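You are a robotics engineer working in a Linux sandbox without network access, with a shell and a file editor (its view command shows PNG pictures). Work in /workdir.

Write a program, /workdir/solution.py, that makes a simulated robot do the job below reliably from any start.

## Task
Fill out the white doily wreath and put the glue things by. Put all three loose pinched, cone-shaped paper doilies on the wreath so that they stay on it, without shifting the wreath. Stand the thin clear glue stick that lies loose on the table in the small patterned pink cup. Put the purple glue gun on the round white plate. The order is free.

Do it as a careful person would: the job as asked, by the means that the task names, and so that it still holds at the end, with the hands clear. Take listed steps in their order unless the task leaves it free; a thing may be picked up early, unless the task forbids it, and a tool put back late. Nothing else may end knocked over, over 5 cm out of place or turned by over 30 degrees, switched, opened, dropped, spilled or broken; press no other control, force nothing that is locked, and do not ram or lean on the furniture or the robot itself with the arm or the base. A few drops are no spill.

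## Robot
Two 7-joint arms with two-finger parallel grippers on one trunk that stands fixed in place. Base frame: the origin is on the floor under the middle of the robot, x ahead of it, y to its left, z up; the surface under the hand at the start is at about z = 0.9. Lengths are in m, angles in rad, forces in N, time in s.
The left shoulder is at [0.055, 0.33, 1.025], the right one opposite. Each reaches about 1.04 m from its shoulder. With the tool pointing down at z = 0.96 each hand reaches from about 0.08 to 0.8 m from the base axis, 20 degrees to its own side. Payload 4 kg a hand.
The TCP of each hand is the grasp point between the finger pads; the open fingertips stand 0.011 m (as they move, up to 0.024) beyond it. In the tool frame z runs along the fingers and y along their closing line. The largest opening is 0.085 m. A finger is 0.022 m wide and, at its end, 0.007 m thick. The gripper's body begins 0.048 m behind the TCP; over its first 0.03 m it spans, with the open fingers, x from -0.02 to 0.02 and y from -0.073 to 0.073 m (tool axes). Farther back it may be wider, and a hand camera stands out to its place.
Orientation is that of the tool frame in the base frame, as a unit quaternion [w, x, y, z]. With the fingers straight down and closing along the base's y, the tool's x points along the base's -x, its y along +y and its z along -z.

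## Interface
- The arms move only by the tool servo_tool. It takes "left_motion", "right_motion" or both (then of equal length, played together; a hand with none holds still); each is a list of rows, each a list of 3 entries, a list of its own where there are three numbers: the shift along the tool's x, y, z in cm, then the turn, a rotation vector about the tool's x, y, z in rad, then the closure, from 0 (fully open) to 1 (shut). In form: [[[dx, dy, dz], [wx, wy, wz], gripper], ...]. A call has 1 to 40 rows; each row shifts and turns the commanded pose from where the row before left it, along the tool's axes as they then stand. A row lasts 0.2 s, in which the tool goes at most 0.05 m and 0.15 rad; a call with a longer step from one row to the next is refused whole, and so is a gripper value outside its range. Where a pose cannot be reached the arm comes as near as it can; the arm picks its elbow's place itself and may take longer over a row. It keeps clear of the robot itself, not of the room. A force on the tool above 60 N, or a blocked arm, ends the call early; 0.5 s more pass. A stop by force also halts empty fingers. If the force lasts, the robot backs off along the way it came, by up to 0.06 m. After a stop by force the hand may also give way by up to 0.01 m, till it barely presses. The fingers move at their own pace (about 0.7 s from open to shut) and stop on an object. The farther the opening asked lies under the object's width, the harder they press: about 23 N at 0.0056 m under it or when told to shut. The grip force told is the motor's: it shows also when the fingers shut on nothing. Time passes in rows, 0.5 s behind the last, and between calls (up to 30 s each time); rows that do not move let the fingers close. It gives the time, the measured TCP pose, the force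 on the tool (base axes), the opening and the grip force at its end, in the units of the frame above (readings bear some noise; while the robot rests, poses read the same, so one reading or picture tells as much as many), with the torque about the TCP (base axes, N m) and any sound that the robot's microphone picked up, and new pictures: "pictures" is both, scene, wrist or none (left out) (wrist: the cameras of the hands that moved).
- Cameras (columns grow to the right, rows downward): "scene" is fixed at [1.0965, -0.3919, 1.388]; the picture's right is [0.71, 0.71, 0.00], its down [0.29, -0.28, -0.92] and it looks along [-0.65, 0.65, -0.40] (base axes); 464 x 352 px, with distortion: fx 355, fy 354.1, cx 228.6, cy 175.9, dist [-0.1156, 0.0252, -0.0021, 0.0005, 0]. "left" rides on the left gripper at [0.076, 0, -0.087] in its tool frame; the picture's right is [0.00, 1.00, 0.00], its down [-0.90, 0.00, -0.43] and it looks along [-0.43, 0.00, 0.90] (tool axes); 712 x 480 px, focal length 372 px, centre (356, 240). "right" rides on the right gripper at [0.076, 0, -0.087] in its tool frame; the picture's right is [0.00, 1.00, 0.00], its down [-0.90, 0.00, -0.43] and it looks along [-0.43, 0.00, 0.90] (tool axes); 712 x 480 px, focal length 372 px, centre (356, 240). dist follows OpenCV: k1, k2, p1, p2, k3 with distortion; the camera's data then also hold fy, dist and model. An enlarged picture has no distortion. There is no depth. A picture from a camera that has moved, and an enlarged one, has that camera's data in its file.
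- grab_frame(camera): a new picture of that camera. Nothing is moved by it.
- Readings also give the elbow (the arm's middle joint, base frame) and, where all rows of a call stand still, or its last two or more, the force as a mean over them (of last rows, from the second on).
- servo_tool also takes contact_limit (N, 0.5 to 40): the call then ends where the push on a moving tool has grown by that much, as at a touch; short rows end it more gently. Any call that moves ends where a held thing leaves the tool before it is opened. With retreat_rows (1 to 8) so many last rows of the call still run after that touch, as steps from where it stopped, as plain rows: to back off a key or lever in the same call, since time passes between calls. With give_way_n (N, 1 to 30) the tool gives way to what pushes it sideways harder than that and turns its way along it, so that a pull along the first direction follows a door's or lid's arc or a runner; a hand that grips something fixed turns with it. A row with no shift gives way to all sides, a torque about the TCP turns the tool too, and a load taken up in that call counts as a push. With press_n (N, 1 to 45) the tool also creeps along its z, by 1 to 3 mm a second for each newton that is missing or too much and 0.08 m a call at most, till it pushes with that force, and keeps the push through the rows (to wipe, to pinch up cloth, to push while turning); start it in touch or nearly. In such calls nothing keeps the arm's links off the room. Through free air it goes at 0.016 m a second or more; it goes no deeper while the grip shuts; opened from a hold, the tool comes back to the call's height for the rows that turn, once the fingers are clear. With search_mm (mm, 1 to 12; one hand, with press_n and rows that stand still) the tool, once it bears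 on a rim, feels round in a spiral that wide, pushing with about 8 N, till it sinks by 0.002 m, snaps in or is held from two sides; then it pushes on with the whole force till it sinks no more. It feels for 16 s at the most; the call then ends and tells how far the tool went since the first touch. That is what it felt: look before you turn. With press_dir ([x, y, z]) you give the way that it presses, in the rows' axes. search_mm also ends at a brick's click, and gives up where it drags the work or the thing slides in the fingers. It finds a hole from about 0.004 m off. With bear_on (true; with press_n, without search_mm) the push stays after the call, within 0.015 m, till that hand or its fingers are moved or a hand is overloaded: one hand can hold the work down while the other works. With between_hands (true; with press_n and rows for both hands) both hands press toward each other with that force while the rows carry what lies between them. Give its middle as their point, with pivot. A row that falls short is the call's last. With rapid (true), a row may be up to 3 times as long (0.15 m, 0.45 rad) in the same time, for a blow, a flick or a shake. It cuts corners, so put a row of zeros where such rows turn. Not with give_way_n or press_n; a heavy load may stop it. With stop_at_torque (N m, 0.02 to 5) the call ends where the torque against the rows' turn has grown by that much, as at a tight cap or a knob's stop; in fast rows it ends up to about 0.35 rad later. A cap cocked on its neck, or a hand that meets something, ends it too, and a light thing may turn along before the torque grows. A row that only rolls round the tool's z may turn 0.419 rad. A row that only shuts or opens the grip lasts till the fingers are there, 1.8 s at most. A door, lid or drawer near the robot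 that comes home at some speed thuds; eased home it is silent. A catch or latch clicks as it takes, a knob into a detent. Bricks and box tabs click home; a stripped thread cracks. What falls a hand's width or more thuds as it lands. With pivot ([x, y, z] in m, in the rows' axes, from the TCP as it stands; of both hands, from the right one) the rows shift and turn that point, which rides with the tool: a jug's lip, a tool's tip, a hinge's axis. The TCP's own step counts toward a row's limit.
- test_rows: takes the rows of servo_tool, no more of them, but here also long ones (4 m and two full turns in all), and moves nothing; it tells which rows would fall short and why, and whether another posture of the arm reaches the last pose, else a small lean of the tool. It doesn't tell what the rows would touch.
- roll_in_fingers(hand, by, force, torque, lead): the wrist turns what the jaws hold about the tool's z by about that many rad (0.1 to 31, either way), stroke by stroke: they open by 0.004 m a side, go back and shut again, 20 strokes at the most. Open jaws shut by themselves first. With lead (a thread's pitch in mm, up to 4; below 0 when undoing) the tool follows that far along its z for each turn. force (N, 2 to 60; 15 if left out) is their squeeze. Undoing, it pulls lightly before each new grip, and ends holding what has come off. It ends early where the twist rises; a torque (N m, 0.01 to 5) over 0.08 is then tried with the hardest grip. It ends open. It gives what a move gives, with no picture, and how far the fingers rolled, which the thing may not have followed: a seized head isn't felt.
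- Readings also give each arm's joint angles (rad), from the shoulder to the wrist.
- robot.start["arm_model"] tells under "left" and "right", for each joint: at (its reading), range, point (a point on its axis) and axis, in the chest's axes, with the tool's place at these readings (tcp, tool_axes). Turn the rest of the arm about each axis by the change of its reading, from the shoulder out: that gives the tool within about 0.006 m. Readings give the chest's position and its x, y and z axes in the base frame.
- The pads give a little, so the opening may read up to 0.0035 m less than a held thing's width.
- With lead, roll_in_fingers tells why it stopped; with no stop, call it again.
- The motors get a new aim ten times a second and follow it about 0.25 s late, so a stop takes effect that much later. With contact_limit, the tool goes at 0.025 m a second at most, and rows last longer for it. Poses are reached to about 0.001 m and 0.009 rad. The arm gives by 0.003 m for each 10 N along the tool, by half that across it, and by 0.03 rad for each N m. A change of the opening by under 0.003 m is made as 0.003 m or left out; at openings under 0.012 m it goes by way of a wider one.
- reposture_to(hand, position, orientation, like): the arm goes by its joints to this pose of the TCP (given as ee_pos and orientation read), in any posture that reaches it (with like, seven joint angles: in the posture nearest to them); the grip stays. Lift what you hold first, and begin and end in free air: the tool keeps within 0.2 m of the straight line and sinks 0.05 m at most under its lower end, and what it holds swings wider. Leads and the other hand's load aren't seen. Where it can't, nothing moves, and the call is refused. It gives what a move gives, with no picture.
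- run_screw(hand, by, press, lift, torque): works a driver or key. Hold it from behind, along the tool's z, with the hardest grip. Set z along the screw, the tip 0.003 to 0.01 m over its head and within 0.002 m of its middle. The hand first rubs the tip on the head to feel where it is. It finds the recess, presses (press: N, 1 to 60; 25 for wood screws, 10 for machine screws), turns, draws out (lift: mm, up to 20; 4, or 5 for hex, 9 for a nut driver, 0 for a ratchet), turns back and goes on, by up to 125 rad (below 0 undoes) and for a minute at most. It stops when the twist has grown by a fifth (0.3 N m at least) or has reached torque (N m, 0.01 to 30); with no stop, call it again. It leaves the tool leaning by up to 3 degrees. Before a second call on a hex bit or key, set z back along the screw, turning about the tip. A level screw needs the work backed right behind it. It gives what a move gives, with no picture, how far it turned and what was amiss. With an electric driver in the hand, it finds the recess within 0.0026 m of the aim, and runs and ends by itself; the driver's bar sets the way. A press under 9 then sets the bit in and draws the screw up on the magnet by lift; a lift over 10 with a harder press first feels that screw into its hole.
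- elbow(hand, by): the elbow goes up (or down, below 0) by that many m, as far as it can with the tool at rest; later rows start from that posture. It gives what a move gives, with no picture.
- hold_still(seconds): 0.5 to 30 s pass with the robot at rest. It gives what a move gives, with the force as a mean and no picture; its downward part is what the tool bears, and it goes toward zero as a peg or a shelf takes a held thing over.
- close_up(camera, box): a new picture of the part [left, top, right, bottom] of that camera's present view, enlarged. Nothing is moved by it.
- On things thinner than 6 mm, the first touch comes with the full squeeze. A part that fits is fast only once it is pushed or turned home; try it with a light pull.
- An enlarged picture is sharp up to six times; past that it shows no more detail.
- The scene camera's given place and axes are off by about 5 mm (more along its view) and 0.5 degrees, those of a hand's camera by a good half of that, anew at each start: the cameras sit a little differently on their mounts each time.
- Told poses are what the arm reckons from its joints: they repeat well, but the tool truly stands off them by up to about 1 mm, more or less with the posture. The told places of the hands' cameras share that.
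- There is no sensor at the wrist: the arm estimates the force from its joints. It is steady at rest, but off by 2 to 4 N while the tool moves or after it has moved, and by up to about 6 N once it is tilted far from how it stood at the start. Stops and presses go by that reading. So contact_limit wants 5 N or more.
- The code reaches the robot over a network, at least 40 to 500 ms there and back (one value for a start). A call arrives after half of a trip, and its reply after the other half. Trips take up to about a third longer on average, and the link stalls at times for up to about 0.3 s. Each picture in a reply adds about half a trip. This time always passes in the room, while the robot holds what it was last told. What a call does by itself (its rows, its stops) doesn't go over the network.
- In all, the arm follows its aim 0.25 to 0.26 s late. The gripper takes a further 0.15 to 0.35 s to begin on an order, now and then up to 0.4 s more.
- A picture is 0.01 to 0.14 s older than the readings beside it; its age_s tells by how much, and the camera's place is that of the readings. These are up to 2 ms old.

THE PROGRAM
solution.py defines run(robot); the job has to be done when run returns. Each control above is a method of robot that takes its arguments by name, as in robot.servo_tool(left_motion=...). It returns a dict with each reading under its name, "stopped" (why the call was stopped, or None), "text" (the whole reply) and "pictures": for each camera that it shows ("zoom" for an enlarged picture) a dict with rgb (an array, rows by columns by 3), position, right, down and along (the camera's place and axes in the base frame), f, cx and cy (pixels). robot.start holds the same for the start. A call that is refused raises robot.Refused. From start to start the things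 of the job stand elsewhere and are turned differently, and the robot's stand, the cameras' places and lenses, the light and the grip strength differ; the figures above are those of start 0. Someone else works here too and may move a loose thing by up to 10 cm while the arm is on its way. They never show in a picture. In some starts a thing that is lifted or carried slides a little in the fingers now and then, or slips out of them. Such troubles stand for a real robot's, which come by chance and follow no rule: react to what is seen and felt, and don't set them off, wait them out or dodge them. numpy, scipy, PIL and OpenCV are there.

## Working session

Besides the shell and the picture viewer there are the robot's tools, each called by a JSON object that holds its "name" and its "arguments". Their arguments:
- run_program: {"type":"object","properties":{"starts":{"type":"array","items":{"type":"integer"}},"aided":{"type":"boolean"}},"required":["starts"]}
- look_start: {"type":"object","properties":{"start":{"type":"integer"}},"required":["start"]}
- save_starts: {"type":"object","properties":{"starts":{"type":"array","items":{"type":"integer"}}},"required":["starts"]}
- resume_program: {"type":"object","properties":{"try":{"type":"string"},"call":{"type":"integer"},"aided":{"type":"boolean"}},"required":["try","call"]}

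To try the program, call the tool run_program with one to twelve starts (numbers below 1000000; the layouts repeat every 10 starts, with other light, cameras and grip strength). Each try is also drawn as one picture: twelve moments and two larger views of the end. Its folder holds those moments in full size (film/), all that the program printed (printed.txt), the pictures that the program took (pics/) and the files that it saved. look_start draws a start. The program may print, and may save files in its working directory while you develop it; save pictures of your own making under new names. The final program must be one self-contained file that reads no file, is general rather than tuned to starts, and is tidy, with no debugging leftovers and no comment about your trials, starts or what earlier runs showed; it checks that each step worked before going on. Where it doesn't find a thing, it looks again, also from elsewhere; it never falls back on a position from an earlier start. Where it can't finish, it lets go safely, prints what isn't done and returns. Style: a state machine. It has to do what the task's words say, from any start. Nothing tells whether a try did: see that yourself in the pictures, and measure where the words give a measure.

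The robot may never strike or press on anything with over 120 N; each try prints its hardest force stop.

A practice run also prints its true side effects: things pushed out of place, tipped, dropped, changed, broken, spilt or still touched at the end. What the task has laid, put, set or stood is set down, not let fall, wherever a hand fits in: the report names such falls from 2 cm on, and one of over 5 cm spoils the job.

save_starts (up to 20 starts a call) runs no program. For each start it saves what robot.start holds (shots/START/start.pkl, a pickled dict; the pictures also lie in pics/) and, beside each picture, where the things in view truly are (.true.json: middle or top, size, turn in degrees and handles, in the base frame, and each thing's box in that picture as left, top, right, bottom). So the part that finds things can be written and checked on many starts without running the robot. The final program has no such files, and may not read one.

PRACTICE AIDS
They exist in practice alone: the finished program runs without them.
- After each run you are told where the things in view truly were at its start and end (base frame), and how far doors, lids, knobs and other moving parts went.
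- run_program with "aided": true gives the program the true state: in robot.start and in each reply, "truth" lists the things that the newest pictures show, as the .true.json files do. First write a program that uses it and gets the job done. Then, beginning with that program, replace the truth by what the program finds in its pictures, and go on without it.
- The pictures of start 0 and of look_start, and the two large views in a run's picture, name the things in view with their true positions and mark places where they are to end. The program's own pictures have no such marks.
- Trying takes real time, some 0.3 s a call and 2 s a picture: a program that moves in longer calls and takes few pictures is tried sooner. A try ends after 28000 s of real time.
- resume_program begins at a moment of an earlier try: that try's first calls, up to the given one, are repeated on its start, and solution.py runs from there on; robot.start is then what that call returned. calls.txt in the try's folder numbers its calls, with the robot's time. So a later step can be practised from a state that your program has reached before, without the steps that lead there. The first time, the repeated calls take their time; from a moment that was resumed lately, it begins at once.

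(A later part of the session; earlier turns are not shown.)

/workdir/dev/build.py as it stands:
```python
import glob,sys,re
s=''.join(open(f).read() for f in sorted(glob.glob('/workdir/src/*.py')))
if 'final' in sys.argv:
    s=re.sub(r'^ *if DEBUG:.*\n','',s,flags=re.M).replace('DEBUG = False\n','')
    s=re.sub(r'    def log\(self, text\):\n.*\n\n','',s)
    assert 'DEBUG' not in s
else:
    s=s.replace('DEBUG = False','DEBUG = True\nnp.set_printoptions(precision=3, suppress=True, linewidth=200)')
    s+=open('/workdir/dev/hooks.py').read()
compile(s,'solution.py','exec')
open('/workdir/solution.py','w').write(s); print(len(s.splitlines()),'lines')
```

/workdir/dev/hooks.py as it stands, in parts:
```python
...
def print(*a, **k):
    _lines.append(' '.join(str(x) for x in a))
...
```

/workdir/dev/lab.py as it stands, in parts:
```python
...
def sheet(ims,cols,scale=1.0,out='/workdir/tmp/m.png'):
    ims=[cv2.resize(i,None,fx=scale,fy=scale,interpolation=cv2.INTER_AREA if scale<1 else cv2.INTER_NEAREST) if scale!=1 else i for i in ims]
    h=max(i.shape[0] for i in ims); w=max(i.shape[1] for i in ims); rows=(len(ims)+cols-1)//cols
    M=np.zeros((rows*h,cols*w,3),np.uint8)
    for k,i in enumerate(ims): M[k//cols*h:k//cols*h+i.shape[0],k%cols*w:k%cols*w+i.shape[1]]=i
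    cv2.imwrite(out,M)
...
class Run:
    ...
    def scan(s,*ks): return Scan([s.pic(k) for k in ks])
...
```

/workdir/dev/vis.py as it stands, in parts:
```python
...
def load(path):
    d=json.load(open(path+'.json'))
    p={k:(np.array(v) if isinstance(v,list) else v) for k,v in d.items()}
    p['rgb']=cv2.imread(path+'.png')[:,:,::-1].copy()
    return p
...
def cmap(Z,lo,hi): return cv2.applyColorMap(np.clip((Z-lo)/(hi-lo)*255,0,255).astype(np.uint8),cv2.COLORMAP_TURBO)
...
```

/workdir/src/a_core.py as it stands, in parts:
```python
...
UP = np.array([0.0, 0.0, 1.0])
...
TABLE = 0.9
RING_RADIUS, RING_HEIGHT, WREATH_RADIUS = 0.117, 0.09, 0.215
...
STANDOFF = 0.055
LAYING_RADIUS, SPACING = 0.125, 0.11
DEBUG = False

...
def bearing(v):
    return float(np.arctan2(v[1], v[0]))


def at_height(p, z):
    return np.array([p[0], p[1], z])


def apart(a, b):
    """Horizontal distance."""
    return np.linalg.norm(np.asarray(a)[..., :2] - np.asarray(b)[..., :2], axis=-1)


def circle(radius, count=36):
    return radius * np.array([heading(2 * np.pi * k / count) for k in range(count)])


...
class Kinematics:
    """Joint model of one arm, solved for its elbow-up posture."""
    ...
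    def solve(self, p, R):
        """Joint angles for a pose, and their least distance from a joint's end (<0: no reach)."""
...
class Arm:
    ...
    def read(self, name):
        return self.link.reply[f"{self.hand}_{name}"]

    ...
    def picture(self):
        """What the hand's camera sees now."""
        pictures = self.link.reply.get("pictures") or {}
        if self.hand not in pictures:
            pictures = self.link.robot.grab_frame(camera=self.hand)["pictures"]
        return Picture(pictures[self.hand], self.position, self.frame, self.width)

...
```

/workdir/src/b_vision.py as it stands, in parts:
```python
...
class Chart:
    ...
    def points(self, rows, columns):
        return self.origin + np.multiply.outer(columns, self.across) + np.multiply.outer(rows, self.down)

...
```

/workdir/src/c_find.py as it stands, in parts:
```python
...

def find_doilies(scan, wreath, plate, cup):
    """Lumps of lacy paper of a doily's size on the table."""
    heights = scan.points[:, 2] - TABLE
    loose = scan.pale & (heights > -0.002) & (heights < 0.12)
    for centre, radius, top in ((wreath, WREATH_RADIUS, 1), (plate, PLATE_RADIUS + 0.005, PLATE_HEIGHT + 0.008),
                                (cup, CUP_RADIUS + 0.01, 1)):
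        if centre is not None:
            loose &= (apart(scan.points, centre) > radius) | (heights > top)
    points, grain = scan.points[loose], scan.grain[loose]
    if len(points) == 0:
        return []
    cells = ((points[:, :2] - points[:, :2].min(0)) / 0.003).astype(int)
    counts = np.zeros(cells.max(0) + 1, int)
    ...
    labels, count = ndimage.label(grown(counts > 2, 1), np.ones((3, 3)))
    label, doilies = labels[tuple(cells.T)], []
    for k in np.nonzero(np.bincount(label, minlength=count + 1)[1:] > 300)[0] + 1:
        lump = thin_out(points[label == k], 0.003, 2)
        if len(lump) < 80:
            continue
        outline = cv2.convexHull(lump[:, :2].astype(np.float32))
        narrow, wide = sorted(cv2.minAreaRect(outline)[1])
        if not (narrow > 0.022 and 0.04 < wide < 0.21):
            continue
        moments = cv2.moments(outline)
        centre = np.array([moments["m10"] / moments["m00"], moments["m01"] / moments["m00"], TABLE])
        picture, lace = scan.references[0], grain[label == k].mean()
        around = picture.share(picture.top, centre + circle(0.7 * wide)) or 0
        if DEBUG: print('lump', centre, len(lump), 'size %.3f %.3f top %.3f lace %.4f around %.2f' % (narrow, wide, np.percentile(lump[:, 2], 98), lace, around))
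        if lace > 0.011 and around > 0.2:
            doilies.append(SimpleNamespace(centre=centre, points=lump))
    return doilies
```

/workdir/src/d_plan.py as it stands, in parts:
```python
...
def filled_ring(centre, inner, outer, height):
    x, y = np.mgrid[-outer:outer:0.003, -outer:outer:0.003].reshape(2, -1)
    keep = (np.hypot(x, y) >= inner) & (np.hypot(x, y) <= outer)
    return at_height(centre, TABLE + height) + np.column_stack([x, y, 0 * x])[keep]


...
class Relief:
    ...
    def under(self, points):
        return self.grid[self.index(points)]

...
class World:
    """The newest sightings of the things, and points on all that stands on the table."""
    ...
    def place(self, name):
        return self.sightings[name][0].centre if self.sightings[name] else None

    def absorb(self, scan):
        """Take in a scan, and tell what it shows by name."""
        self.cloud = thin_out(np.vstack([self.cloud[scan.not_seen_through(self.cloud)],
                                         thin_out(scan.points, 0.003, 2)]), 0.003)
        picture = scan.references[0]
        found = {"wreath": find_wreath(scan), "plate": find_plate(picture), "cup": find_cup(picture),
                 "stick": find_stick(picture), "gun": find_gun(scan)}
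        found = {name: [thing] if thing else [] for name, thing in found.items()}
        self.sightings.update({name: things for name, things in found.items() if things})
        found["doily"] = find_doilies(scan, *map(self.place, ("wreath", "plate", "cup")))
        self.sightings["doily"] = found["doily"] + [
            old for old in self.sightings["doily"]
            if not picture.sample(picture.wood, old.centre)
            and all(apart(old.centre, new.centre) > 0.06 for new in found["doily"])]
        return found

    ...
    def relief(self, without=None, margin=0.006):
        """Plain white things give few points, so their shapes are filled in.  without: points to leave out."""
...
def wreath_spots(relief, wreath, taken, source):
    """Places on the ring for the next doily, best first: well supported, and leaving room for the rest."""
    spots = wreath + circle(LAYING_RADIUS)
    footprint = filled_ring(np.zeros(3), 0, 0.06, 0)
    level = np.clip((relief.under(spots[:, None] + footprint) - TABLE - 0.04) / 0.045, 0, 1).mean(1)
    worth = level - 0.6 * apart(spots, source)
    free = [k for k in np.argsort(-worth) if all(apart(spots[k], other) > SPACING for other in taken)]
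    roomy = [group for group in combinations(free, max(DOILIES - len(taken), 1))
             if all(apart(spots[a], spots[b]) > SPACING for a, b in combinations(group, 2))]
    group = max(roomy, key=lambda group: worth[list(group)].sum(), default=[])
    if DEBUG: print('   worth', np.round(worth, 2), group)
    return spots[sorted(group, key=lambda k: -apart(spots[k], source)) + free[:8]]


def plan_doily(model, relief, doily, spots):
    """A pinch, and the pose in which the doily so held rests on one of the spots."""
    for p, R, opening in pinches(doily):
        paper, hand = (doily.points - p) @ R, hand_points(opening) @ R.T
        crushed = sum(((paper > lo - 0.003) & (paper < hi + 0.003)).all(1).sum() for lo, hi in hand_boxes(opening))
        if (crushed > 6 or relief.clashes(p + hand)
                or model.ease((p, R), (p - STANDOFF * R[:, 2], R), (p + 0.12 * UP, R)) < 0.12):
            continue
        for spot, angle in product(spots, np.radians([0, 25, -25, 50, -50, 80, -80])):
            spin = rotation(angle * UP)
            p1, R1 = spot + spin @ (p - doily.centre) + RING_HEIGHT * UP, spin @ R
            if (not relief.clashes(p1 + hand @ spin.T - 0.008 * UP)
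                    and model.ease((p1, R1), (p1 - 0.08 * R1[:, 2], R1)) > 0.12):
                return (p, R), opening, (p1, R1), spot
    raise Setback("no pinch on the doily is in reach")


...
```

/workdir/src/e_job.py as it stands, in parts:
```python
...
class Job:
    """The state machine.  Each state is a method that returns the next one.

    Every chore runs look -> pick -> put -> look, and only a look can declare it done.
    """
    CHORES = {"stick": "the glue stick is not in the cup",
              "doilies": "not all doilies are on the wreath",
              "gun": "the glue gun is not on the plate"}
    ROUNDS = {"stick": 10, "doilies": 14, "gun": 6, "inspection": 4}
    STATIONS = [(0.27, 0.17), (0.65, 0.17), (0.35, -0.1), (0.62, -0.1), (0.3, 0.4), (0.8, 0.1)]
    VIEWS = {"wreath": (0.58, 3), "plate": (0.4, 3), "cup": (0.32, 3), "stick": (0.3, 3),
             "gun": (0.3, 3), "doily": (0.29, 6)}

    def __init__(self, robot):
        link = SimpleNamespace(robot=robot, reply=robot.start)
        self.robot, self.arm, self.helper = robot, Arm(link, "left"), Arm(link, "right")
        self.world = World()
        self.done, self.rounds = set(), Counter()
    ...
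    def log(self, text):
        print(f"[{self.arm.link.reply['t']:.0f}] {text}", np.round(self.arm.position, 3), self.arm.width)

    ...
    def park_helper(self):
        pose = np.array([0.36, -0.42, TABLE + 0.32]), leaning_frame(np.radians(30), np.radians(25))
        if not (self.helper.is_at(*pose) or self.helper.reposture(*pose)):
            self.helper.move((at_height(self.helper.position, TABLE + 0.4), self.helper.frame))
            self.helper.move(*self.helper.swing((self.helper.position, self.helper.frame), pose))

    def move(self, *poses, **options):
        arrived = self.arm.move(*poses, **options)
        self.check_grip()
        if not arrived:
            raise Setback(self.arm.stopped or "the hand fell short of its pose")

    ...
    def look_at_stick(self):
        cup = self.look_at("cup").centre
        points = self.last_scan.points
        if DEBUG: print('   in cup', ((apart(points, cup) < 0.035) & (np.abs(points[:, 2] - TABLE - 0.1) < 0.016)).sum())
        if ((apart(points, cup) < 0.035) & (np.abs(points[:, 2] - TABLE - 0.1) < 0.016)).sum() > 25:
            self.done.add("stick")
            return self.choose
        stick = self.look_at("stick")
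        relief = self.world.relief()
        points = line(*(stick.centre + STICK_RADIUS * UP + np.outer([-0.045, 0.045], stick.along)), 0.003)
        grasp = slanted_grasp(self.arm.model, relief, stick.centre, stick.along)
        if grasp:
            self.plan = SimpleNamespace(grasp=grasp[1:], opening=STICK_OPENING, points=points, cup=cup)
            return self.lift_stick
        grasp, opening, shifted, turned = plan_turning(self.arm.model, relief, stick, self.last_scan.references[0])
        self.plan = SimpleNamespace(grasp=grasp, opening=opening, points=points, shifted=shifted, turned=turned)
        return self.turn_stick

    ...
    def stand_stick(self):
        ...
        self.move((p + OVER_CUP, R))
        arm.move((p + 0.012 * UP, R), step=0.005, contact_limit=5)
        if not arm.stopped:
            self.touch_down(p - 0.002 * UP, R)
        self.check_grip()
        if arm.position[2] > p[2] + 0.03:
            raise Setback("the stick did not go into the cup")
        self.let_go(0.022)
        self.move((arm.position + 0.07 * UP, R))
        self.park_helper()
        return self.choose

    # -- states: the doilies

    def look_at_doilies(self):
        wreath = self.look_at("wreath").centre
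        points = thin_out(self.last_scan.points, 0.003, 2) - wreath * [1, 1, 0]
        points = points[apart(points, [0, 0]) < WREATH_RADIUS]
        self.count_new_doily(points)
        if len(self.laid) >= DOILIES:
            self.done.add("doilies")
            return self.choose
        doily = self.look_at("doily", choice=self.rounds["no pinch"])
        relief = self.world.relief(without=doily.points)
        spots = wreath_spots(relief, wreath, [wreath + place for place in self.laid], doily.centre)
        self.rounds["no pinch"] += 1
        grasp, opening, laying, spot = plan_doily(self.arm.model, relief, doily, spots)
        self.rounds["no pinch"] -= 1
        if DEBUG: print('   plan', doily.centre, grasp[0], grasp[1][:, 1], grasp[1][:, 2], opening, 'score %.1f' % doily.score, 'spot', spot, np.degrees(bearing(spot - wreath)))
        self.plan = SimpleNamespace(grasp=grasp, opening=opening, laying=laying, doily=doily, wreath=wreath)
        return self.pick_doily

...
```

```bash
cd /workdir; cat > tmp/u2.py <<'E'
exec(open('/workdir/dev/lab.py').read())
r=Run('008_start0')
print([t for t in r.calls[37][2]['truth'] if 'doily' in str(t)][:2])
E
python3 tmp/u2.py; ls runs; cat runs/005_start1/printed.txt 2>/dev/null | tail -30 | cut -c1-220
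```

```text
[{'name': 'pinched doily', 'centre': [0.55, 0.442, 1.039], 'corners': [[0.545, 0.512, 1.028], [0.501, 0.461, 1.022], [0.526, 0.406, 1.072], [0.581, 0.441, 1.1]], 'top_z': 1.1, 'own_corners': [[0.54, 0.407, 1.084], [0.51, 0.474, 1.044], [0.515, 0.488, 1.023], [0.526, 0.406, 1.072]], 'lies_open': 0.33}, {'name': 'doily wreath', 'centre': [0.593, 0.341, 0.958], 'size': [0.398, 0.406, 0.117], 'yaw': 0.0, 'tilt': 0, 'foot_top_z': [0.9, 1.017]}]
002_start0
003_start0
004_start0
005_start0
006_start1
006_start3
006_start9
007_start0
007_start2
007_start5
008_start0
```

```bash
cd /workdir; cat > tmp/u2.py <<'E'
exec(open('/workdir/dev/lab.py').read())
r=Run('008_start0')
for k in (32,34,37,41,49,51,54,58,66,68,71,75):
    print(k,[(t['centre'],t['top_z']) for t in r.calls[k][2].get('truth',[]) if 'pinched' in t['name']])
w=World(); w.absorb(r.scan(6,7,8)); w.absorb(r.scan(12,13,14))
ims=[]
for ks,true in (((27,28,29,30,31,32),(0.583,0.048,0.919)),((44,45,46,47,48,49),(0.55,-0.055,0.922)),((61,62,63,64,65,66),(0.708,0.048,0.917))):
    s=r.scan(*ks); d=min(w.absorb(s)['doily'],key=lambda d:apart(d.centre,true))
    P=d.points; low=P[P[:,2]<0.925]
    print(true,'hull',d.centre,'mean',P.mean(0),'low',low.mean(0))
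    im=np.zeros((400,400,3),np.uint8)
    o=np.argsort(P[:,2]); col=cmap(P[o,2][None],0.9,0.98)[0]
    f=lambda q:(int(200-(q[1]-true[1])*2500),int(200-(q[0]-true[0])*2500))
    for q,c in zip(P[o],col): cv2.circle(im,f(q),4,c.tolist(),-1)
    cv2.drawMarker(im,f(true),(255,255,255),0,20,2); cv2.circle(im,f(d.centre),6,(255,0,255),2)
    ims.append(im)
sheet(ims,3)
E
python3 tmp/u2.py
```

```text
32 [([0.583, 0.048, 0.919], 0.982), ([0.55, -0.055, 0.922], 0.972), ([0.708, 0.048, 0.917], 0.981)]
34 [([0.583, 0.048, 0.919], 0.982), ([0.55, -0.055, 0.922], 0.972), ([0.708, 0.048, 0.917], 0.981)]
37 [([0.55, 0.442, 1.039], 1.1), ([0.55, -0.055, 0.922], 0.972), ([0.708, 0.048, 0.917], 0.981)]
41 [([0.561, 0.4, 0.98], 1.039), ([0.55, -0.055, 0.922], 0.972), ([0.708, 0.048, 0.917], 0.981)]
49 [([0.561, 0.4, 0.98], 1.039), ([0.55, -0.055, 0.922], 0.972), ([0.708, 0.048, 0.917], 0.981)]
51 [([0.561, 0.4, 0.98], 1.039), ([0.55, -0.055, 0.922], 0.972), ([0.708, 0.048, 0.917], 0.981)]
54 [([0.561, 0.4, 0.98], 1.039), ([0.499, 0.291, 1.039], 1.088), ([0.708, 0.048, 0.917], 0.981)]
58 [([0.562, 0.394, 0.976], 1.039), ([0.557, 0.313, 0.954], 1.012), ([0.708, 0.048, 0.917], 0.981)]
66 [([0.562, 0.394, 0.976], 1.039), ([0.557, 0.313, 0.954], 1.012), ([0.708, 0.048, 0.917], 0.981)]
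68 [([0.562, 0.394, 0.976], 1.039), ([0.557, 0.313, 0.954], 1.012), ([0.708, 0.048, 0.917], 0.981)]
71 [([0.562, 0.394, 0.976], 1.039), ([0.557, 0.313, 0.954], 1.012), ([0.655, 0.445, 1.033], 1.097)]
75 [([0.562, 0.394, 0.976], 1.039), ([0.557, 0.313, 0.954], 1.012), ([0.659, 0.459, 1.001], 1.059)]
(0.583, 0.048, 0.919) hull [0.5733 0.0562 0.9   ] mean [0.5721 0.0513 0.9187] low [0.5746 0.0611 0.9087]
(0.55, -0.055, 0.922) hull [ 0.5295 -0.058   0.9   ] mean [ 0.5358 -0.0573  0.9296] low [ 0.5274 -0.0597  0.9093]
(0.708, 0.048, 0.917) hull [0.7023 0.0316 0.9   ] mean [0.7046 0.0356 0.9213] low [0.7041 0.0324 0.9079]
```

View /workdir/tmp/m.png

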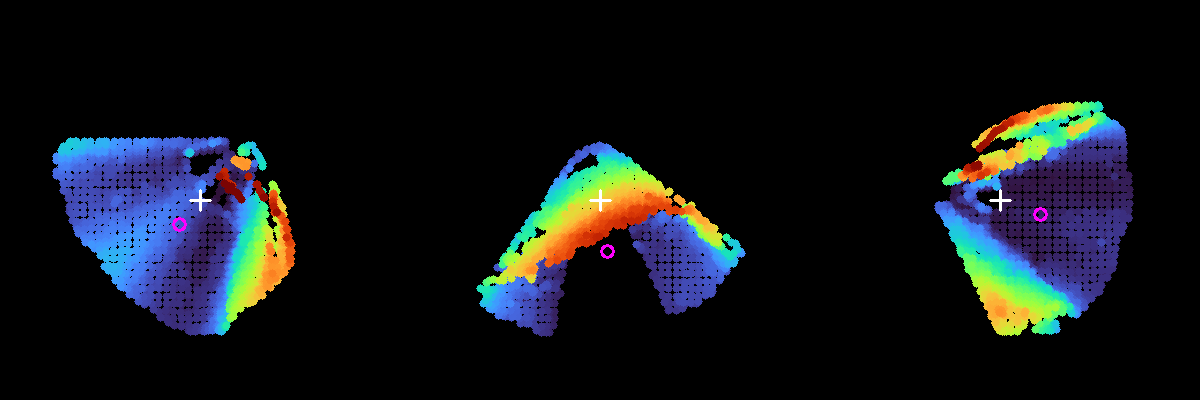

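```bash
cd /workdir; grep '^lump' runs/008_start0/log.txt | awk '{l=$(NF-2); a=$NF; if (l>0.011 && a>0.2) print}' | sort | cut -c1-110 | awk 'NR%2==0' | head -60
cat > tmp/u3.py <<'E'
exec(open('/workdir/dev/lab.py').read())
def apex_of(points):
    near = points[cKDTree(points).query(points, 25)[1]]
    near -= near.mean(1, keepdims=True)
    spread, axes = np.linalg.eigh(near.transpose(0, 2, 1) @ near)
    normals = axes[:, :, 0]
    apex = points.mean(0); w0=1/(1+spread[:,0]/25/0.0006**2)
    for _ in range(8):
        w = w0/(1+(((points-apex)*normals).sum(1)/0.004)**2) if _ else w0
        A = (normals*w[:,None]).T@normals + 0.002*w.sum()*np.eye(3)
        apex = points.mean(0)+np.linalg.solve(A, (normals*w[:,None]).T@((points-points.mean(0))*normals).sum(1))
    return apex
r=Run('008_start0')
w=World(); w.absorb(r.scan(6,7,8)); w.absorb(r.scan(12,13,14))
for ks,true in (((27,28,29,30,31,32),(0.583,0.048,0.919)),((44,45,46,47,48,49),(0.55,-0.055,0.922)),((61,62,63,64,65,66),(0.708,0.048,0.917))):
    s=r.scan(*ks); d=min(w.absorb(s)['doily'],key=lambda d:apart(d.centre,true))
    a=apex_of(d.points); print(true,'hull',d.centre,'apex',a,'mid err',(0.5*(a+d.centre)-true)[:2], np.percentile(np.linalg.norm(d.points-a,axis=1),[50,90,99]))
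E
python3 tmp/u3.py
```

```text
lump [ 0.231 -0.642  0.9  ] 125 size 0.022 0.068 top 0.908 lace 0.0256 around 1.00
lump [ 0.53  -0.057  0.9  ] 1174 size 0.077 0.080 top 0.970 lace 0.0383 around 0.92
lump [ 0.53  -0.058  0.9  ] 633 size 0.078 0.079 top 0.970 lace 0.0371 around 0.78
lump [ 0.53 -0.06  0.9 ] 565 size 0.075 0.080 top 0.967 lace 0.0305 around 0.83
lump [0.072 0.316 0.9  ] 548 size 0.084 0.123 top 1.018 lace 0.0255 around 0.25
lump [0.075 0.314 0.9  ] 745 size 0.069 0.113 top 1.018 lace 0.0190 around 0.22
lump [0.08  0.314 0.9  ] 756 size 0.055 0.110 top 1.018 lace 0.0187 around 0.25
lump [0.081 0.353 0.9  ] 894 size 0.050 0.120 top 1.017 lace 0.0287 around 0.25
lump [0.082 0.342 0.9  ] 755 size 0.059 0.124 top 1.018 lace 0.0259 around 0.25
lump [0.085 0.319 0.9  ] 626 size 0.045 0.105 top 1.019 lace 0.0142 around 0.25
lump [0.085 0.347 0.9  ] 1020 size 0.046 0.110 top 1.017 lace 0.0286 around 0.25
lump [0.089 0.339 0.9  ] 791 size 0.055 0.117 top 1.019 lace 0.0243 around 0.31
lump [0.09  0.341 0.9  ] 654 size 0.034 0.128 top 1.019 lace 0.0360 around 0.31
lump [0.091 0.331 0.9  ] 563 size 0.031 0.094 top 1.018 lace 0.0157 around 0.25
lump [0.091 0.347 0.9  ] 1119 size 0.036 0.096 top 1.018 lace 0.0231 around 0.25
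lump [0.101 0.329 0.9  ] 417 size 0.043 0.102 top 1.018 lace 0.0185 around 0.36
lump [0.329 0.057 0.9  ] 313 size 0.046 0.136 top 0.970 lace 0.0113 around 0.47
lump [0.573 0.055 0.9  ] 976 size 0.071 0.095 top 0.961 lace 0.0358 around 0.89
lump [0.574 0.054 0.9  ] 983 size 0.074 0.094 top 0.973 lace 0.0327 around 0.81
lump [0.701 0.034 0.9  ] 1581 size 0.077 0.082 top 0.944 lace 0.0180 around 0.75
lump [0.703 0.028 0.9  ] 503 size 0.075 0.081 top 0.970 lace 0.0208 around 0.89
lump [0.704 0.029 0.9  ] 492 size 0.073 0.081 top 0.969 lace 0.0207 around 0.89
(0.583, 0.048, 0.919) hull [0.5733 0.0562 0.9   ] apex [0.6046 0.027  0.9007] mid err [ 0.006  -0.0064] [0.058  0.076  0.0797]
(0.55, -0.055, 0.922) hull [ 0.5295 -0.058   0.9   ] apex [ 0.5755 -0.0514  0.905 ] mid err [0.0025 0.0003] [0.0621 0.0764 0.08  ]
(0.708, 0.048, 0.917) hull [0.7023 0.0316 0.9   ] apex [0.7129 0.0733 0.9001] mid err [-0.0004  0.0045] [0.0578 0.0763 0.0808]
```

```bash
cd /workdir; python3 - <<'E'
def sub(p,a,b):
    s=open(p).read(); assert s.count(a)==1,(p,a,s.count(a)); open(p,'w').write(s.replace(a,b))
A,B,C,D,J=('src/'+n for n in ('a_core.py','b_vision.py','c_find.py','d_plan.py','e_job.py'))
sub(A,"LAYING_RADIUS, SPACING = 0.125, 0.11\n","LAYING_RADIUS, SPACING = 0.15, 0.115\nWORK_AREA = np.array([[0.125, -0.22], [0.95, 0.65]])  # clear of the robot's stand and of the parked hand\n")
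sub(A,'''def circle(radius''','''def in_work_area(points):
    return ((points[..., :2] > WORK_AREA[0]) & (points[..., :2] < WORK_AREA[1])).all(-1)


def circle(radius''')
sub(C,'''def find_doilies(''','''def apex_of(points):
    """The point through which the tangent planes of a cone's surface pass."""
    near = points[cKDTree(points).query(points, 25)[1]]
    near -= near.mean(1, keepdims=True)
    spread, axes = np.linalg.eigh(near.transpose(0, 2, 1) @ near / 25)
    normals, mean = axes[:, :, 0], points.mean(0)
    weights = flat = 1 / (1 + spread[:, 0] / 0.0006 ** 2)
    for _ in range(8):
        weighted = normals.T * weights
        apex = mean + np.linalg.solve(weighted @ normals + 0.002 * weights.sum() * np.eye(3),
                                      weighted @ ((points - mean) * normals).sum(1))
        weights = flat / (1 + (((points - apex) * normals).sum(1) / 0.004) ** 2)
    return apex


def find_doilies(''')
sub(C,'''    """Lumps of lacy paper of a doily's size on the table."""''','''    """Lumps of lacy paper of a doily's size on the table; the weight of each lies toward its apex."""''')
sub(C,"(heights < 0.12)\n","(heights < 0.12) & in_work_area(scan.points)\n")
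sub(C,'''        if not (narrow > 0.022 and 0.04 < wide < 0.21):''','''        if not (narrow > 0.022 and 0.04 < wide < 0.21 and 0.025 < np.percentile(lump[:, 2], 98) - TABLE < 0.11):''')
sub(C,'''        if lace > 0.011 and around > 0.2:
            doilies.append(SimpleNamespace(centre=centre, points=lump))''','''        if lace > 0.0135 and around > 0.2:
            toward = at_height(apex_of(lump) - centre, 0)
            centre += toward * min(0.42, 0.022 / np.linalg.norm(toward))
            doilies.append(SimpleNamespace(centre=centre, points=lump))''')
sub(D,"found = {name: [thing] if thing else [] for name, thing in found.items()}","found = {name: [thing] if thing and in_work_area(thing.centre) else [] for name, thing in found.items()}")
sub(D,'''    footprint = filled_ring(np.zeros(3), 0, 0.06, 0)
    level = np.clip((relief.under(spots[:, None] + footprint) - TABLE - 0.04) / 0.045, 0, 1).mean(1)
    worth = level - 0.6 * apart(spots, source)''','''    footprint = filled_ring(np.zeros(3), 0, 0.05, 0)
    level = np.clip((relief.under(spots[:, None] + footprint) - TABLE - 0.04) / 0.05, 0, 1).mean(1)
    worth = level - 0.3 * apart(spots, source)''')
sub(D,'''"""Places on the ring for the next doily''','''"""Places just outside the ring for the next doily''')
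sub(D,'''            p1, R1 = spot + spin @ (p - doily.centre) + RING_HEIGHT * UP, spin @ R
''','''            laid = spot + (doily.points - doily.centre) @ spin.T
            lift = np.clip(np.percentile(relief.under(laid) - laid[:, 2], 92), 0.065, 0.105)
            p1, R1 = spot + spin @ (p - doily.centre) + lift * UP, spin @ R
''')
sub(J,'''        points = self.last_scan.points
        if DEBUG: print('   in cup', ((apart(points, cup) < 0.035) & (np.abs(points[:, 2] - TABLE - 0.1) < 0.016)).sum())
        if ((apart(points, cup) < 0.035) & (np.abs(points[:, 2] - TABLE - 0.1) < 0.016)).sum() > 25:
''','''        if self.rounds["stood"]:
''')
sub(J,'''        self.move((arm.position + 0.07 * UP, R))
        self.park_helper()
''','''        self.move((arm.position + 0.07 * UP, R))
        helper.picture()
        self.rounds["stood"] = 1
        self.park_helper()
''')
sub(J,"'spot', spot, np.degrees(bearing(spot - wreath)))","'spot', spot, np.degrees(bearing(spot - wreath)), 'lift', laying[0][2] - grasp[0][2])")
sub(J,'''ROUNDS = {"stick": 10, "doilies": 14, "gun": 6, "inspection": 4}''','''ROUNDS = {"stick": 6, "doilies": 7, "gun": 4, "inspection": 2}''')
sub(J,'''[(0.27, 0.17), (0.65, 0.17), (0.35, -0.1), (0.62, -0.1), (0.3, 0.4), (0.8, 0.1)]''','''[(0.27, 0.17), (0.65, 0.17), (0.33, -0.05), (0.62, -0.05), (0.3, 0.4), (0.8, 0.1)]''')
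s=open(D).read().replace("np.round(worth, 2), group)","np.round(worth, 2), [int(g) for g in group])"); open(D,'w').write(s)
E
cat > dev/brief.sh <<'E'
#!/bin/sh
# short log of a run
grep -vE '^(heap|ring|plate|cup|stick|gun|lump|   worth)' /workdir/runs/$1/log.txt | grep -v ' choose ' | cut -c1-${2:-190}
E
chmod +x dev/brief.sh; python3 dev/build.py; cat > tmp/u4.py <<'E'
exec(open('/workdir/dev/lab.py').read())
r=Run('008_start0'); start=pickle.load(open('/workdir/shots/0/start.pkl','rb')); model=Kinematics(start,'left')
w=World(); w.absorb(r.scan(6,7,8)); w.absorb(r.scan(12,13,14)); taken=[]; wr=w.place('wreath')
for ks,true in (((27,28,29,30,31,32),(0.583,0.048,0.919)),((44,45,46,47,48,49),(0.55,-0.055,0.922)),((61,62,63,64,65,66),(0.708,0.048,0.917))):
    s=r.scan(*ks); d=min(w.absorb(s)['doily'],key=lambda d:apart(d.centre,true))
    rel=w.relief(without=d.points); t=time.time()
    g,o,l,spot=plan_doily(model,rel,d,wreath_spots(rel,wr,taken,d.centre)); taken.append(spot)
    print(true,d.centre,g[0],g[1][:,2],'spot',np.degrees(bearing(spot-wr)),'lift',l[0][2]-g[0][2],time.time()-t)
E
python3 tmp/u4.py
```

```text
1416 lines
(0.583, 0.048, 0.919) [0.5865 0.044  0.9   ] [0.5875 0.0354 0.988 ] [ 0.  0. -1.] spot 90.0 lift 0.08437467096544127 0.21764540672302246
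(0.55, -0.055, 0.922) [ 0.5488 -0.0553  0.9   ] [ 0.5415 -0.0591  0.9652] [ 0.433  0.25  -0.866] spot 140.0 lift 0.09039527619697785 0.19785761833190918
(0.708, 0.048, 0.917) [0.7068 0.0491 0.9   ] [0.723  0.0563 0.9662] [ 0.25  -0.433 -0.866] spot -140.00000000000006 lift 0.08232014612182781 0.3334033489227295
```

{"name": "run_program", "arguments": {"starts": [0,2,7], "aided": true}}

```text
start 0: the program ran to its end; ended at 738 s after 286 calls; force stops 0; side effects: candle cup tipped; candle cup was pushed out of place; picture: runs/009_start0/film.png
truly, at the start (base frame, m): pinched doily middle [0.583, 0.048, 0.919], its own corners [[0.555, 0.024, 0.962], [0.558, 0.092, 0.921], [0.569, 0.102, 0.906], [0.548, 0.022, 0.954]], 33% lying open; doily wreath middle [0.593, 0.341, 0.958], turned 0.0 degrees; pinched doily middle [0.55, -0.055, 0.922], its own corners [[0.516, -0.006, 0.932], [0.534, -0.1, 0.942], [0.534, -0.108, 0.929], [0.52, -0.009, 0.942]], 24% lying open; pinched doily middle [0.708, 0.048, 0.917], its own corners [[0.737, 0.021, 0.951], [0.667, 0.015, 0.906], [0.656, 0.026, 0.913], [0.749, 0.02, 0.942]], 32% lying open; glue stick middle [0.194, 0.126, 0.903], turned 100.0 degrees; candle cup top [0.162, 0.011, 0.904], turned 5.0 degrees; hot glue gun middle [0.228, 0.328, 0.92], turned -40.0 degrees; side plate middle [0.38, 0.06, 0.91], turned 0.0 degrees; glue stick in the gun middle [0.225, 0.33, 0.969], slid to 0.0 (shut 0.0, open 0.036); small cup middle [0.162, 0.011, 0.935], turned 5.0 degrees; bare foam ring middle [0.3, -0.24, 0.913], turned 0.0 degrees
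truly, at the end (base frame, m): pinched doily middle [0.62, 0.471, 1.002], its own corners [[0.598, 0.422, 1.022], [0.588, 0.503, 1.024], [0.597, 0.522, 1.016], [0.589, 0.426, 1.014]], 38% lying open; doily wreath middle [0.593, 0.341, 0.958], turned 0.0 degrees; pinched doily middle [0.504, 0.436, 1.012], its own corners [[0.483, 0.477, 1.051], [0.488, 0.388, 1.018], [0.482, 0.386, 1.003], [0.491, 0.47, 1.057]], 28% lying open; pinched doily middle [0.48, 0.242, 0.999], its own corners [[0.516, 0.221, 1.031], [0.443, 0.204, 0.993], [0.43, 0.214, 0.999], [0.525, 0.22, 1.021]], 32% lying open; glue stick middle [0.233, -0.05, 0.903], turned 40.0 degrees; candle cup top [0.167, -0.006, 0.919], turned 16.0 degrees; hot glue gun middle [0.378, 0.061, 0.926], turned -45.0 degrees; side plate middle [0.38, 0.06, 0.91], turned 0.0 degrees; spare ribbon middle [0.355, -0.43, 0.9], its own corners [[0.534, -0.454, 0.9], [0.535, -0.416, 0.9], [0.176, -0.406, 0.9], [0.175, -0.444, 0.9]], 100% lying open; glue drip tile middle [0.335, -0.53, 0.903], turned 0.0 degrees; glue stick in the gun middle [0.375, 0.063, 0.975], slid to 0.0 (shut 0.0, open 0.036); wooden craft stick middle [0.49, -0.5, 0.901], turned -2.0 degrees; wooden craft stick middle [0.49, -0.527, 0.901], turned 0.0 degrees; bare foam ring middle [0.3, -0.24, 0.913], turned 0.0 degrees; coral ribbon spool middle [0.205, -0.535, 0.913], turned 30.0 degrees; wooden craft stick middle [0.49, -0.554, 0.901], turned 2.0 degrees
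truly, parts that move: glue stick in the gun slides from 0 (shut) to 36 (open) mm: 0 at the start, 0 to 0 on the way, 0 at the end; glue gun trigger slides from 0 (shut) to 8 (open) mm: -0 at the start, -0 to -0 on the way, -0 at the end
turn_stick: it is no longer where it was seen
look_at_stick: the cup is nowhere to be seen
look_at_stick: the cup is nowhere to be seen
look_at_stick: the cup is nowhere to be seen
look_at_stick: the cup is nowhere to be seen
lay_doily: the hand fell short of its pose
lay_doily: the hand fell short of its pose
lay_doily: the hand fell short of its pose
Not done: the glue stick is not in the cup.
t 737.4 cpu 84

start 2: the program ran to its end; ended at 631 s after 282 calls; force stops 0; side effects: none; picture: runs/009_start2/film.png
truly, at the start (base frame, m): pinched doily middle [0.683, 0.098, 0.919], its own corners [[0.655, 0.074, 0.962], [0.658, 0.142, 0.921], [0.669, 0.152, 0.906], [0.648, 0.072, 0.954]], 33% lying open; doily wreath middle [0.693, 0.391, 0.958], turned 0.0 degrees; pinched doily middle [0.65, -0.005, 0.922], its own corners [[0.616, 0.044, 0.932], [0.634, -0.05, 0.942], [0.634, -0.058, 0.929], [0.62, 0.041, 0.942]], 24% lying open; pinched doily middle [0.808, 0.098, 0.917], its own corners [[0.837, 0.071, 0.951], [0.767, 0.065, 0.906], [0.756, 0.076, 0.913], [0.849, 0.07, 0.942]], 32% lying open; glue stick middle [0.294, 0.176, 0.903], turned 100.0 degrees; candle cup top [0.263, -0.004, 0.904], turned -66.0 degrees; hot glue gun middle [0.328, 0.378, 0.92], turned -40.0 degrees; side plate middle [0.48, 0.11, 0.91], turned 0.0 degrees; glue stick in the gun middle [0.325, 0.38, 0.969], slid to 0.0 (shut 0.0, open 0.036); small cup middle [0.263, -0.004, 0.935], turned -66.0 degrees; bare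 foam ring middle [0.4, -0.19, 0.913], turned 0.0 degrees
truly, at the end (base frame, m): pinched doily middle [0.679, 0.108, 0.92], its own corners [[0.651, 0.085, 0.964], [0.661, 0.154, 0.924], [0.672, 0.163, 0.906], [0.642, 0.088, 0.955]], 31% lying open; doily wreath middle [0.693, 0.391, 0.958], turned 0.0 degrees; pinched doily middle [0.656, -0.004, 0.922], its own corners [[0.619, 0.043, 0.932], [0.642, -0.049, 0.942], [0.643, -0.057, 0.929], [0.624, 0.04, 0.942]], 24% lying open; pinched doily middle [0.808, 0.098, 0.917], its own corners [[0.837, 0.071, 0.951], [0.767, 0.065, 0.906], [0.756, 0.076, 0.913], [0.849, 0.07, 0.942]], 32% lying open; glue stick middle [0.316, 0.193, 0.903], turned 43.0 degrees; candle cup top [0.263, -0.004, 0.904], turned -66.0 degrees; hot glue gun middle [0.483, 0.112, 0.926], turned -40.0 degrees; side plate middle [0.48, 0.11, 0.91], turned 0.0 degrees; glue stick in the gun middle [0.48, 0.114, 0.975], slid to 0.0 (shut 0.0, open 0.036); coral ribbon spool middle [0.305, -0.485, 0.913], turned 30.0 degrees; glue drip tile middle [0.435, -0.48, 0.903], turned 0.0 degrees; spare ribbon middle [0.455, -0.38, 0.9], its own corners [[0.634, -0.404, 0.9], [0.635, -0.366, 0.9], [0.276, -0.356, 0.9], [0.275, -0.394, 0.9]], 100% lying open; turquoise ribbon spool middle [0.305, -0.6, 0.921], turned 30.0 degrees; jar of pearl beads middle [0.51, -0.6, 0.935], turned 0.0 degrees; bare foam ring middle [0.4, -0.19, 0.913], turned 0.0 degrees; wooden craft stick middle [0.59, -0.45, 0.901], turned -2.0 degrees
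truly, parts that move: glue stick in the gun slides from 0 (shut) to 36 (open) mm: 0 at the start, 0 to 0 on the way, 0 at the end; glue gun trigger slides from 0 (shut) to 8 (open) mm: -0 at the start, -0 to -0 on the way, -0 at the end
lift_stick: the stick cannot be stood in the cup as it is held
lift_stick: the stick cannot be stood in the cup as it is held
lift_stick: the stick cannot be stood in the cup as it is held
lift_stick: the stick cannot be stood in the cup as it is held
lay_doily: the wreath is no longer where it was seen
lay_doily: the wreath is no longer where it was seen
lay_doily: the wreath is no longer where it was seen
lay_doily: the wreath is no longer where it was seen
lay_doily: the wreath is no longer where it was seen
lay_doily: the wreath is no longer where it was seen
lay_doily: the wreath is no longer where it was seen
Not done: the glue stick is not in the cup; not all doilies are on the wreath.
t 631.3 cpu 60

start 7: the program ran to its end; ended at 628 s after 224 calls; force stops 0; side effects: none; picture: runs/009_start7/film.png
truly, at the start (base frame, m): pinched doily middle [0.633, 0.148, 0.919], its own corners [[0.605, 0.124, 0.962], [0.608, 0.192, 0.921], [0.619, 0.202, 0.906], [0.598, 0.122, 0.954]], 33% lying open; doily wreath middle [0.643, 0.441, 0.958], turned 0.0 degrees; pinched doily middle [0.6, 0.045, 0.922], its own corners [[0.566, 0.094, 0.932], [0.584, 0.0, 0.942], [0.584, -0.008, 0.929], [0.57, 0.091, 0.942]], 24% lying open; pinched doily middle [0.758, 0.148, 0.917], its own corners [[0.787, 0.121, 0.951], [0.717, 0.115, 0.906], [0.706, 0.126, 0.913], [0.799, 0.12, 0.942]], 32% lying open; glue stick middle [0.244, 0.226, 0.903], turned 100.0 degrees; candle cup top [0.213, 0.056, 0.904],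 turned -110.0 degrees; hot glue gun middle [0.278, 0.428, 0.92], turned -40.0 degrees; side plate middle [0.43, 0.16, 0.91], turned 0.0 degrees; glue stick in the gun middle [0.275, 0.43, 0.969], slid to 0.0 (shut 0.0, open 0.036); small cup middle [0.213, 0.056, 0.935], turned -110.0 degrees; bare foam ring middle [0.35, -0.14, 0.913], turned 0.0 degrees
truly, at the end (base frame, m): pinched doily middle [0.548, 0.529, 1.015], its own corners [[0.521, 0.514, 1.062], [0.545, 0.579, 1.022], [0.557, 0.585, 1.005], [0.512, 0.517, 1.055]], 32% lying open; doily wreath middle [0.643, 0.441, 0.958], turned 0.0 degrees; pinched doily middle [0.596, 0.04, 0.922], its own corners [[0.56, 0.087, 0.932], [0.581, -0.005, 0.942], [0.582, -0.013, 0.929], [0.565, 0.085, 0.942]], 26% lying open; pinched doily middle [0.758, 0.148, 0.917], its own corners [[0.787, 0.121, 0.951], [0.717, 0.115, 0.906], [0.706, 0.126, 0.913], [0.799, 0.12, 0.942]], 32% lying open; glue stick middle [0.22, 0.064, 0.953], turned -131.0 degrees; candle cup top [0.213, 0.056, 0.904], turned -110.0 degrees; hot glue gun middle [0.426, 0.162, 0.927], turned -41.0 degrees; side plate middle [0.43, 0.16, 0.91], turned 0.0 degrees; glue stick in the gun middle [0.424, 0.164, 0.975], slid to 0.0 (shut 0.0, open 0.036); glue drip tile middle [0.385, -0.43, 0.903], turned 0.0 degrees; coral ribbon spool middle [0.255, -0.435, 0.913], turned 30.0 degrees; jar of pearl beads middle [0.46, -0.55, 0.935], turned 0.0 degrees; spare ribbon middle [0.405, -0.33, 0.9], its own corners [[0.584, -0.354, 0.9], [0.585, -0.316, 0.9], [0.226, -0.306, 0.9], [0.225, -0.344, 0.9]], 100% lying open; turquoise ribbon spool middle [0.255, -0.55, 0.921], turned 30.0 degrees; wooden craft stick middle [0.54, -0.427, 0.901], turned 0.0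 degrees; wooden craft stick middle [0.54, -0.4, 0.901], turned -2.0 degrees
truly, parts that move: glue stick in the gun slides from 0 (shut) to 36 (open) mm: 0 at the start, 0 to 0 on the way, 0 at the end; glue gun trigger slides from 0 (shut) to 8 (open) mm: -0 at the start, -0 to -0 on the way, -0 at the end
lay_doily: the wreath is no longer where it was seen
lay_doily: the wreath is no longer where it was seen
lay_doily: the wreath is no longer where it was seen
lay_doily: the wreath is no longer where it was seen
lay_doily: the wreath is no longer where it was seen
lay_doily: the wreath is no longer where it was seen
Not done: not all doilies are on the wreath.
t 628.1 cpu 54
```

```bash
cd /workdir; dev/brief.sh 009_start0 | head -60; grep -n -A3 'stand_stick' runs/009_start7/log.txt | head -20; grep -B2 'wreath is no longer' runs/009_start2/log.txt | head -12;  grep -B2 'wreath is no longer' runs/009_start7/log.txt | head -8
```

```text
[0] #0 survey [0.314 0.335 1.207] 0.0851
[24] #8 look_at_stick [0.222 0.177 1.236] 0.0851
[36] #14 turn_stick [0.151 0.144 1.118] 0.0851
   still 0.5161290322580645
turn_stick: it is no longer where it was seen
[44] #15 recover [0.189 0.123 0.964] 0.0301
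[55] #18 look_at_stick [0.234 0.197 1.236] 0.0301
[66] #24 turn_stick [0.169 0.047 1.097] 0.0851
   still 1.0
   call 27 stopped: stopped in row 7 (left hand): the force on the tool changed by as much as was asked; the commanded pose now li
   still None
[91] #34 look_at_stick [ 0.268 -0.02   0.966] 0.0301
look_at_stick: the cup is nowhere to be seen
[140] #55 recover [0.624 0.13  1.238] 0.0851
[147] #57 look_at_stick [0.234 0.197 1.236] 0.0851
look_at_stick: the cup is nowhere to be seen
[186] #75 recover [0.625 0.131 1.238] 0.0851
[193] #77 look_at_stick [0.233 0.197 1.236] 0.0851
look_at_stick: the cup is nowhere to be seen
[233] #95 recover [0.625 0.131 1.237] 0.0851
[238] #97 look_at_stick [0.233 0.197 1.236] 0.0851
look_at_stick: the cup is nowhere to be seen
[277] #115 recover [0.624 0.13  1.238] 0.0851
[283] #117 look_at_doilies [0.234 0.197 1.236] 0.0851
   plan [0.586 0.044 0.9  ] [0.594 0.036 0.971] [ 0.25  -0.933  0.259] [ 0.067 -0.25  -0.966] 0.042 score -0.6 spot [0.621 0.478 0.9  ] 80.0 lift 0.09233728324758039
[307] #129 pick_doily [0.564 0.031 1.086] 0.0851
   still 1.0
   still 1.0
[318] #133 lay_doily [0.594 0.037 0.991] 0.0016
[332] #137 look_at_doilies [0.62  0.488 1.132] 0.0336
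   new on wreath 932 565 [0.021 0.16  1.005]
   plan [ 0.548 -0.054  0.9  ] [ 0.54  -0.056  0.965] [-0.75  -0.433 -0.5  ] [ 0.433  0.25  -0.866] 0.042 score 1.1 spot [0.5   0.445 0.9  ] 130.0 lift 0.09165875634415122
[351] #146 pick_doily [ 0.531 -0.064  1.087] 0.0851
   still 0.9979633401221996
   still 0.9934138309549945
[362] #150 lay_doily [ 0.54  -0.056  0.985] 0.0016
[377] #154 look_at_doilies [0.462 0.426 1.118] 0.0346
   new on wreath 671 414 [-0.108  0.089  0.993]
   plan [0.707 0.048 0.9  ] [0.727 0.051 0.978] [0.803 0.541 0.25 ] [ 0.349 -0.087 -0.933] 0.042 score -1.4 spot [0.48  0.233 0.9  ] -140.00000000000006 lift 0.09589863275731658
[397] #163 pick_doily [0.661 0.029 1.076] 0.0851
   still 0.9332191780821918
   still 0.9412903225806452
[412] #167 lay_doily [0.727 0.05  0.998] 0.0016
lay_doily: the hand fell short of its pose
[415] #168 recover [0.726 0.051 1.148] 0.0016
[441] #174 look_at_doilies [0.233 0.197 1.237] 0.0416
   plan [0.721 0.051 0.9  ] [0.741 0.056 0.974] [0.803 0.541 0.25 ] [ 0.349 -0.087 -0.933] 0.042 score -1.1 spot [0.481 0.233 0.9  ] -140.00000000000006 lift 0.09619534540897257
[460] #183 pick_doily [0.675 0.03  1.075] 0.0851
   still 0.9390532544378698
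   still 0.9457104557640751
[474] #187 lay_doily [0.741 0.056 0.994] 0.0016
lay_doily: the hand fell short of its pose
[477] #188 recover [0.741 0.056 1.126] 0.0016
[501] #194 look_at_doilies [0.233 0.197 1.236] 0.0416
   new on wreath 14 3 [-0.109  0.165  1.008]
   plan [0.735 0.055 0.9  ] [0.757 0.058 0.978] [0.966 0.129 0.224] [ 0.259 -0.483 -0.837] 0.042 score -2.7 spot [0.481 0.234 0.9  ] -140.00000000000006 lift 0.09830536910837695
[532] #209 pick_doily [0.682 0.051 1.076] 0.0848
   still 0.9464068209500609
   still 0.9840783833435395
[546] #213 lay_doily [0.757 0.057 0.997] 0.0016
49:[104] #37 stand_stick [0.234 0.08  1.094] 0.0066
50-cup [0.216 0.054 0.969] 0.31031349301338196 False 0.4722222222222222
51-held (np.float32(8.674709), array([-0.008, -0.   ,  0.021]), array([0.719, 0.   , 0.695])) 46.0
52-   call 41 stopped: stopped in row 5 (left hand): the force on the tool changed by as much as was asked; the commanded pose now li
[244] #117 lay_doily [0.696 0.093 0.99 ] 0.0016
ring [0.519 0.561 0.98 ] 0.10531777143478394
lay_doily: the wreath is no longer where it was seen
--
[292] #138 lay_doily [ 0.643 -0.004  0.985] 0.0016
ring [0.624 0.594 0.98 ] 0.19925206899642944
lay_doily: the wreath is no longer where it was seen
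--
[341] #159 lay_doily [ 0.646 -0.003  0.984] 0.0016
ring [0.621 0.592 0.98 ] 0.17612916231155396
lay_doily: the wreath is no longer where it was seen
--
[213] #79 lay_doily [0.595 0.042 0.981] 0.0018
ring [0.592 0.665 0.98 ] 0.10777652263641357
lay_doily: the wreath is no longer where it was seen
--
[273] #100 lay_doily [0.596 0.038 0.982] 0.0018
ring [0.593 0.667 0.98 ] 0.14758867025375366
lay_doily: the wreath is no longer where it was seen
--
```

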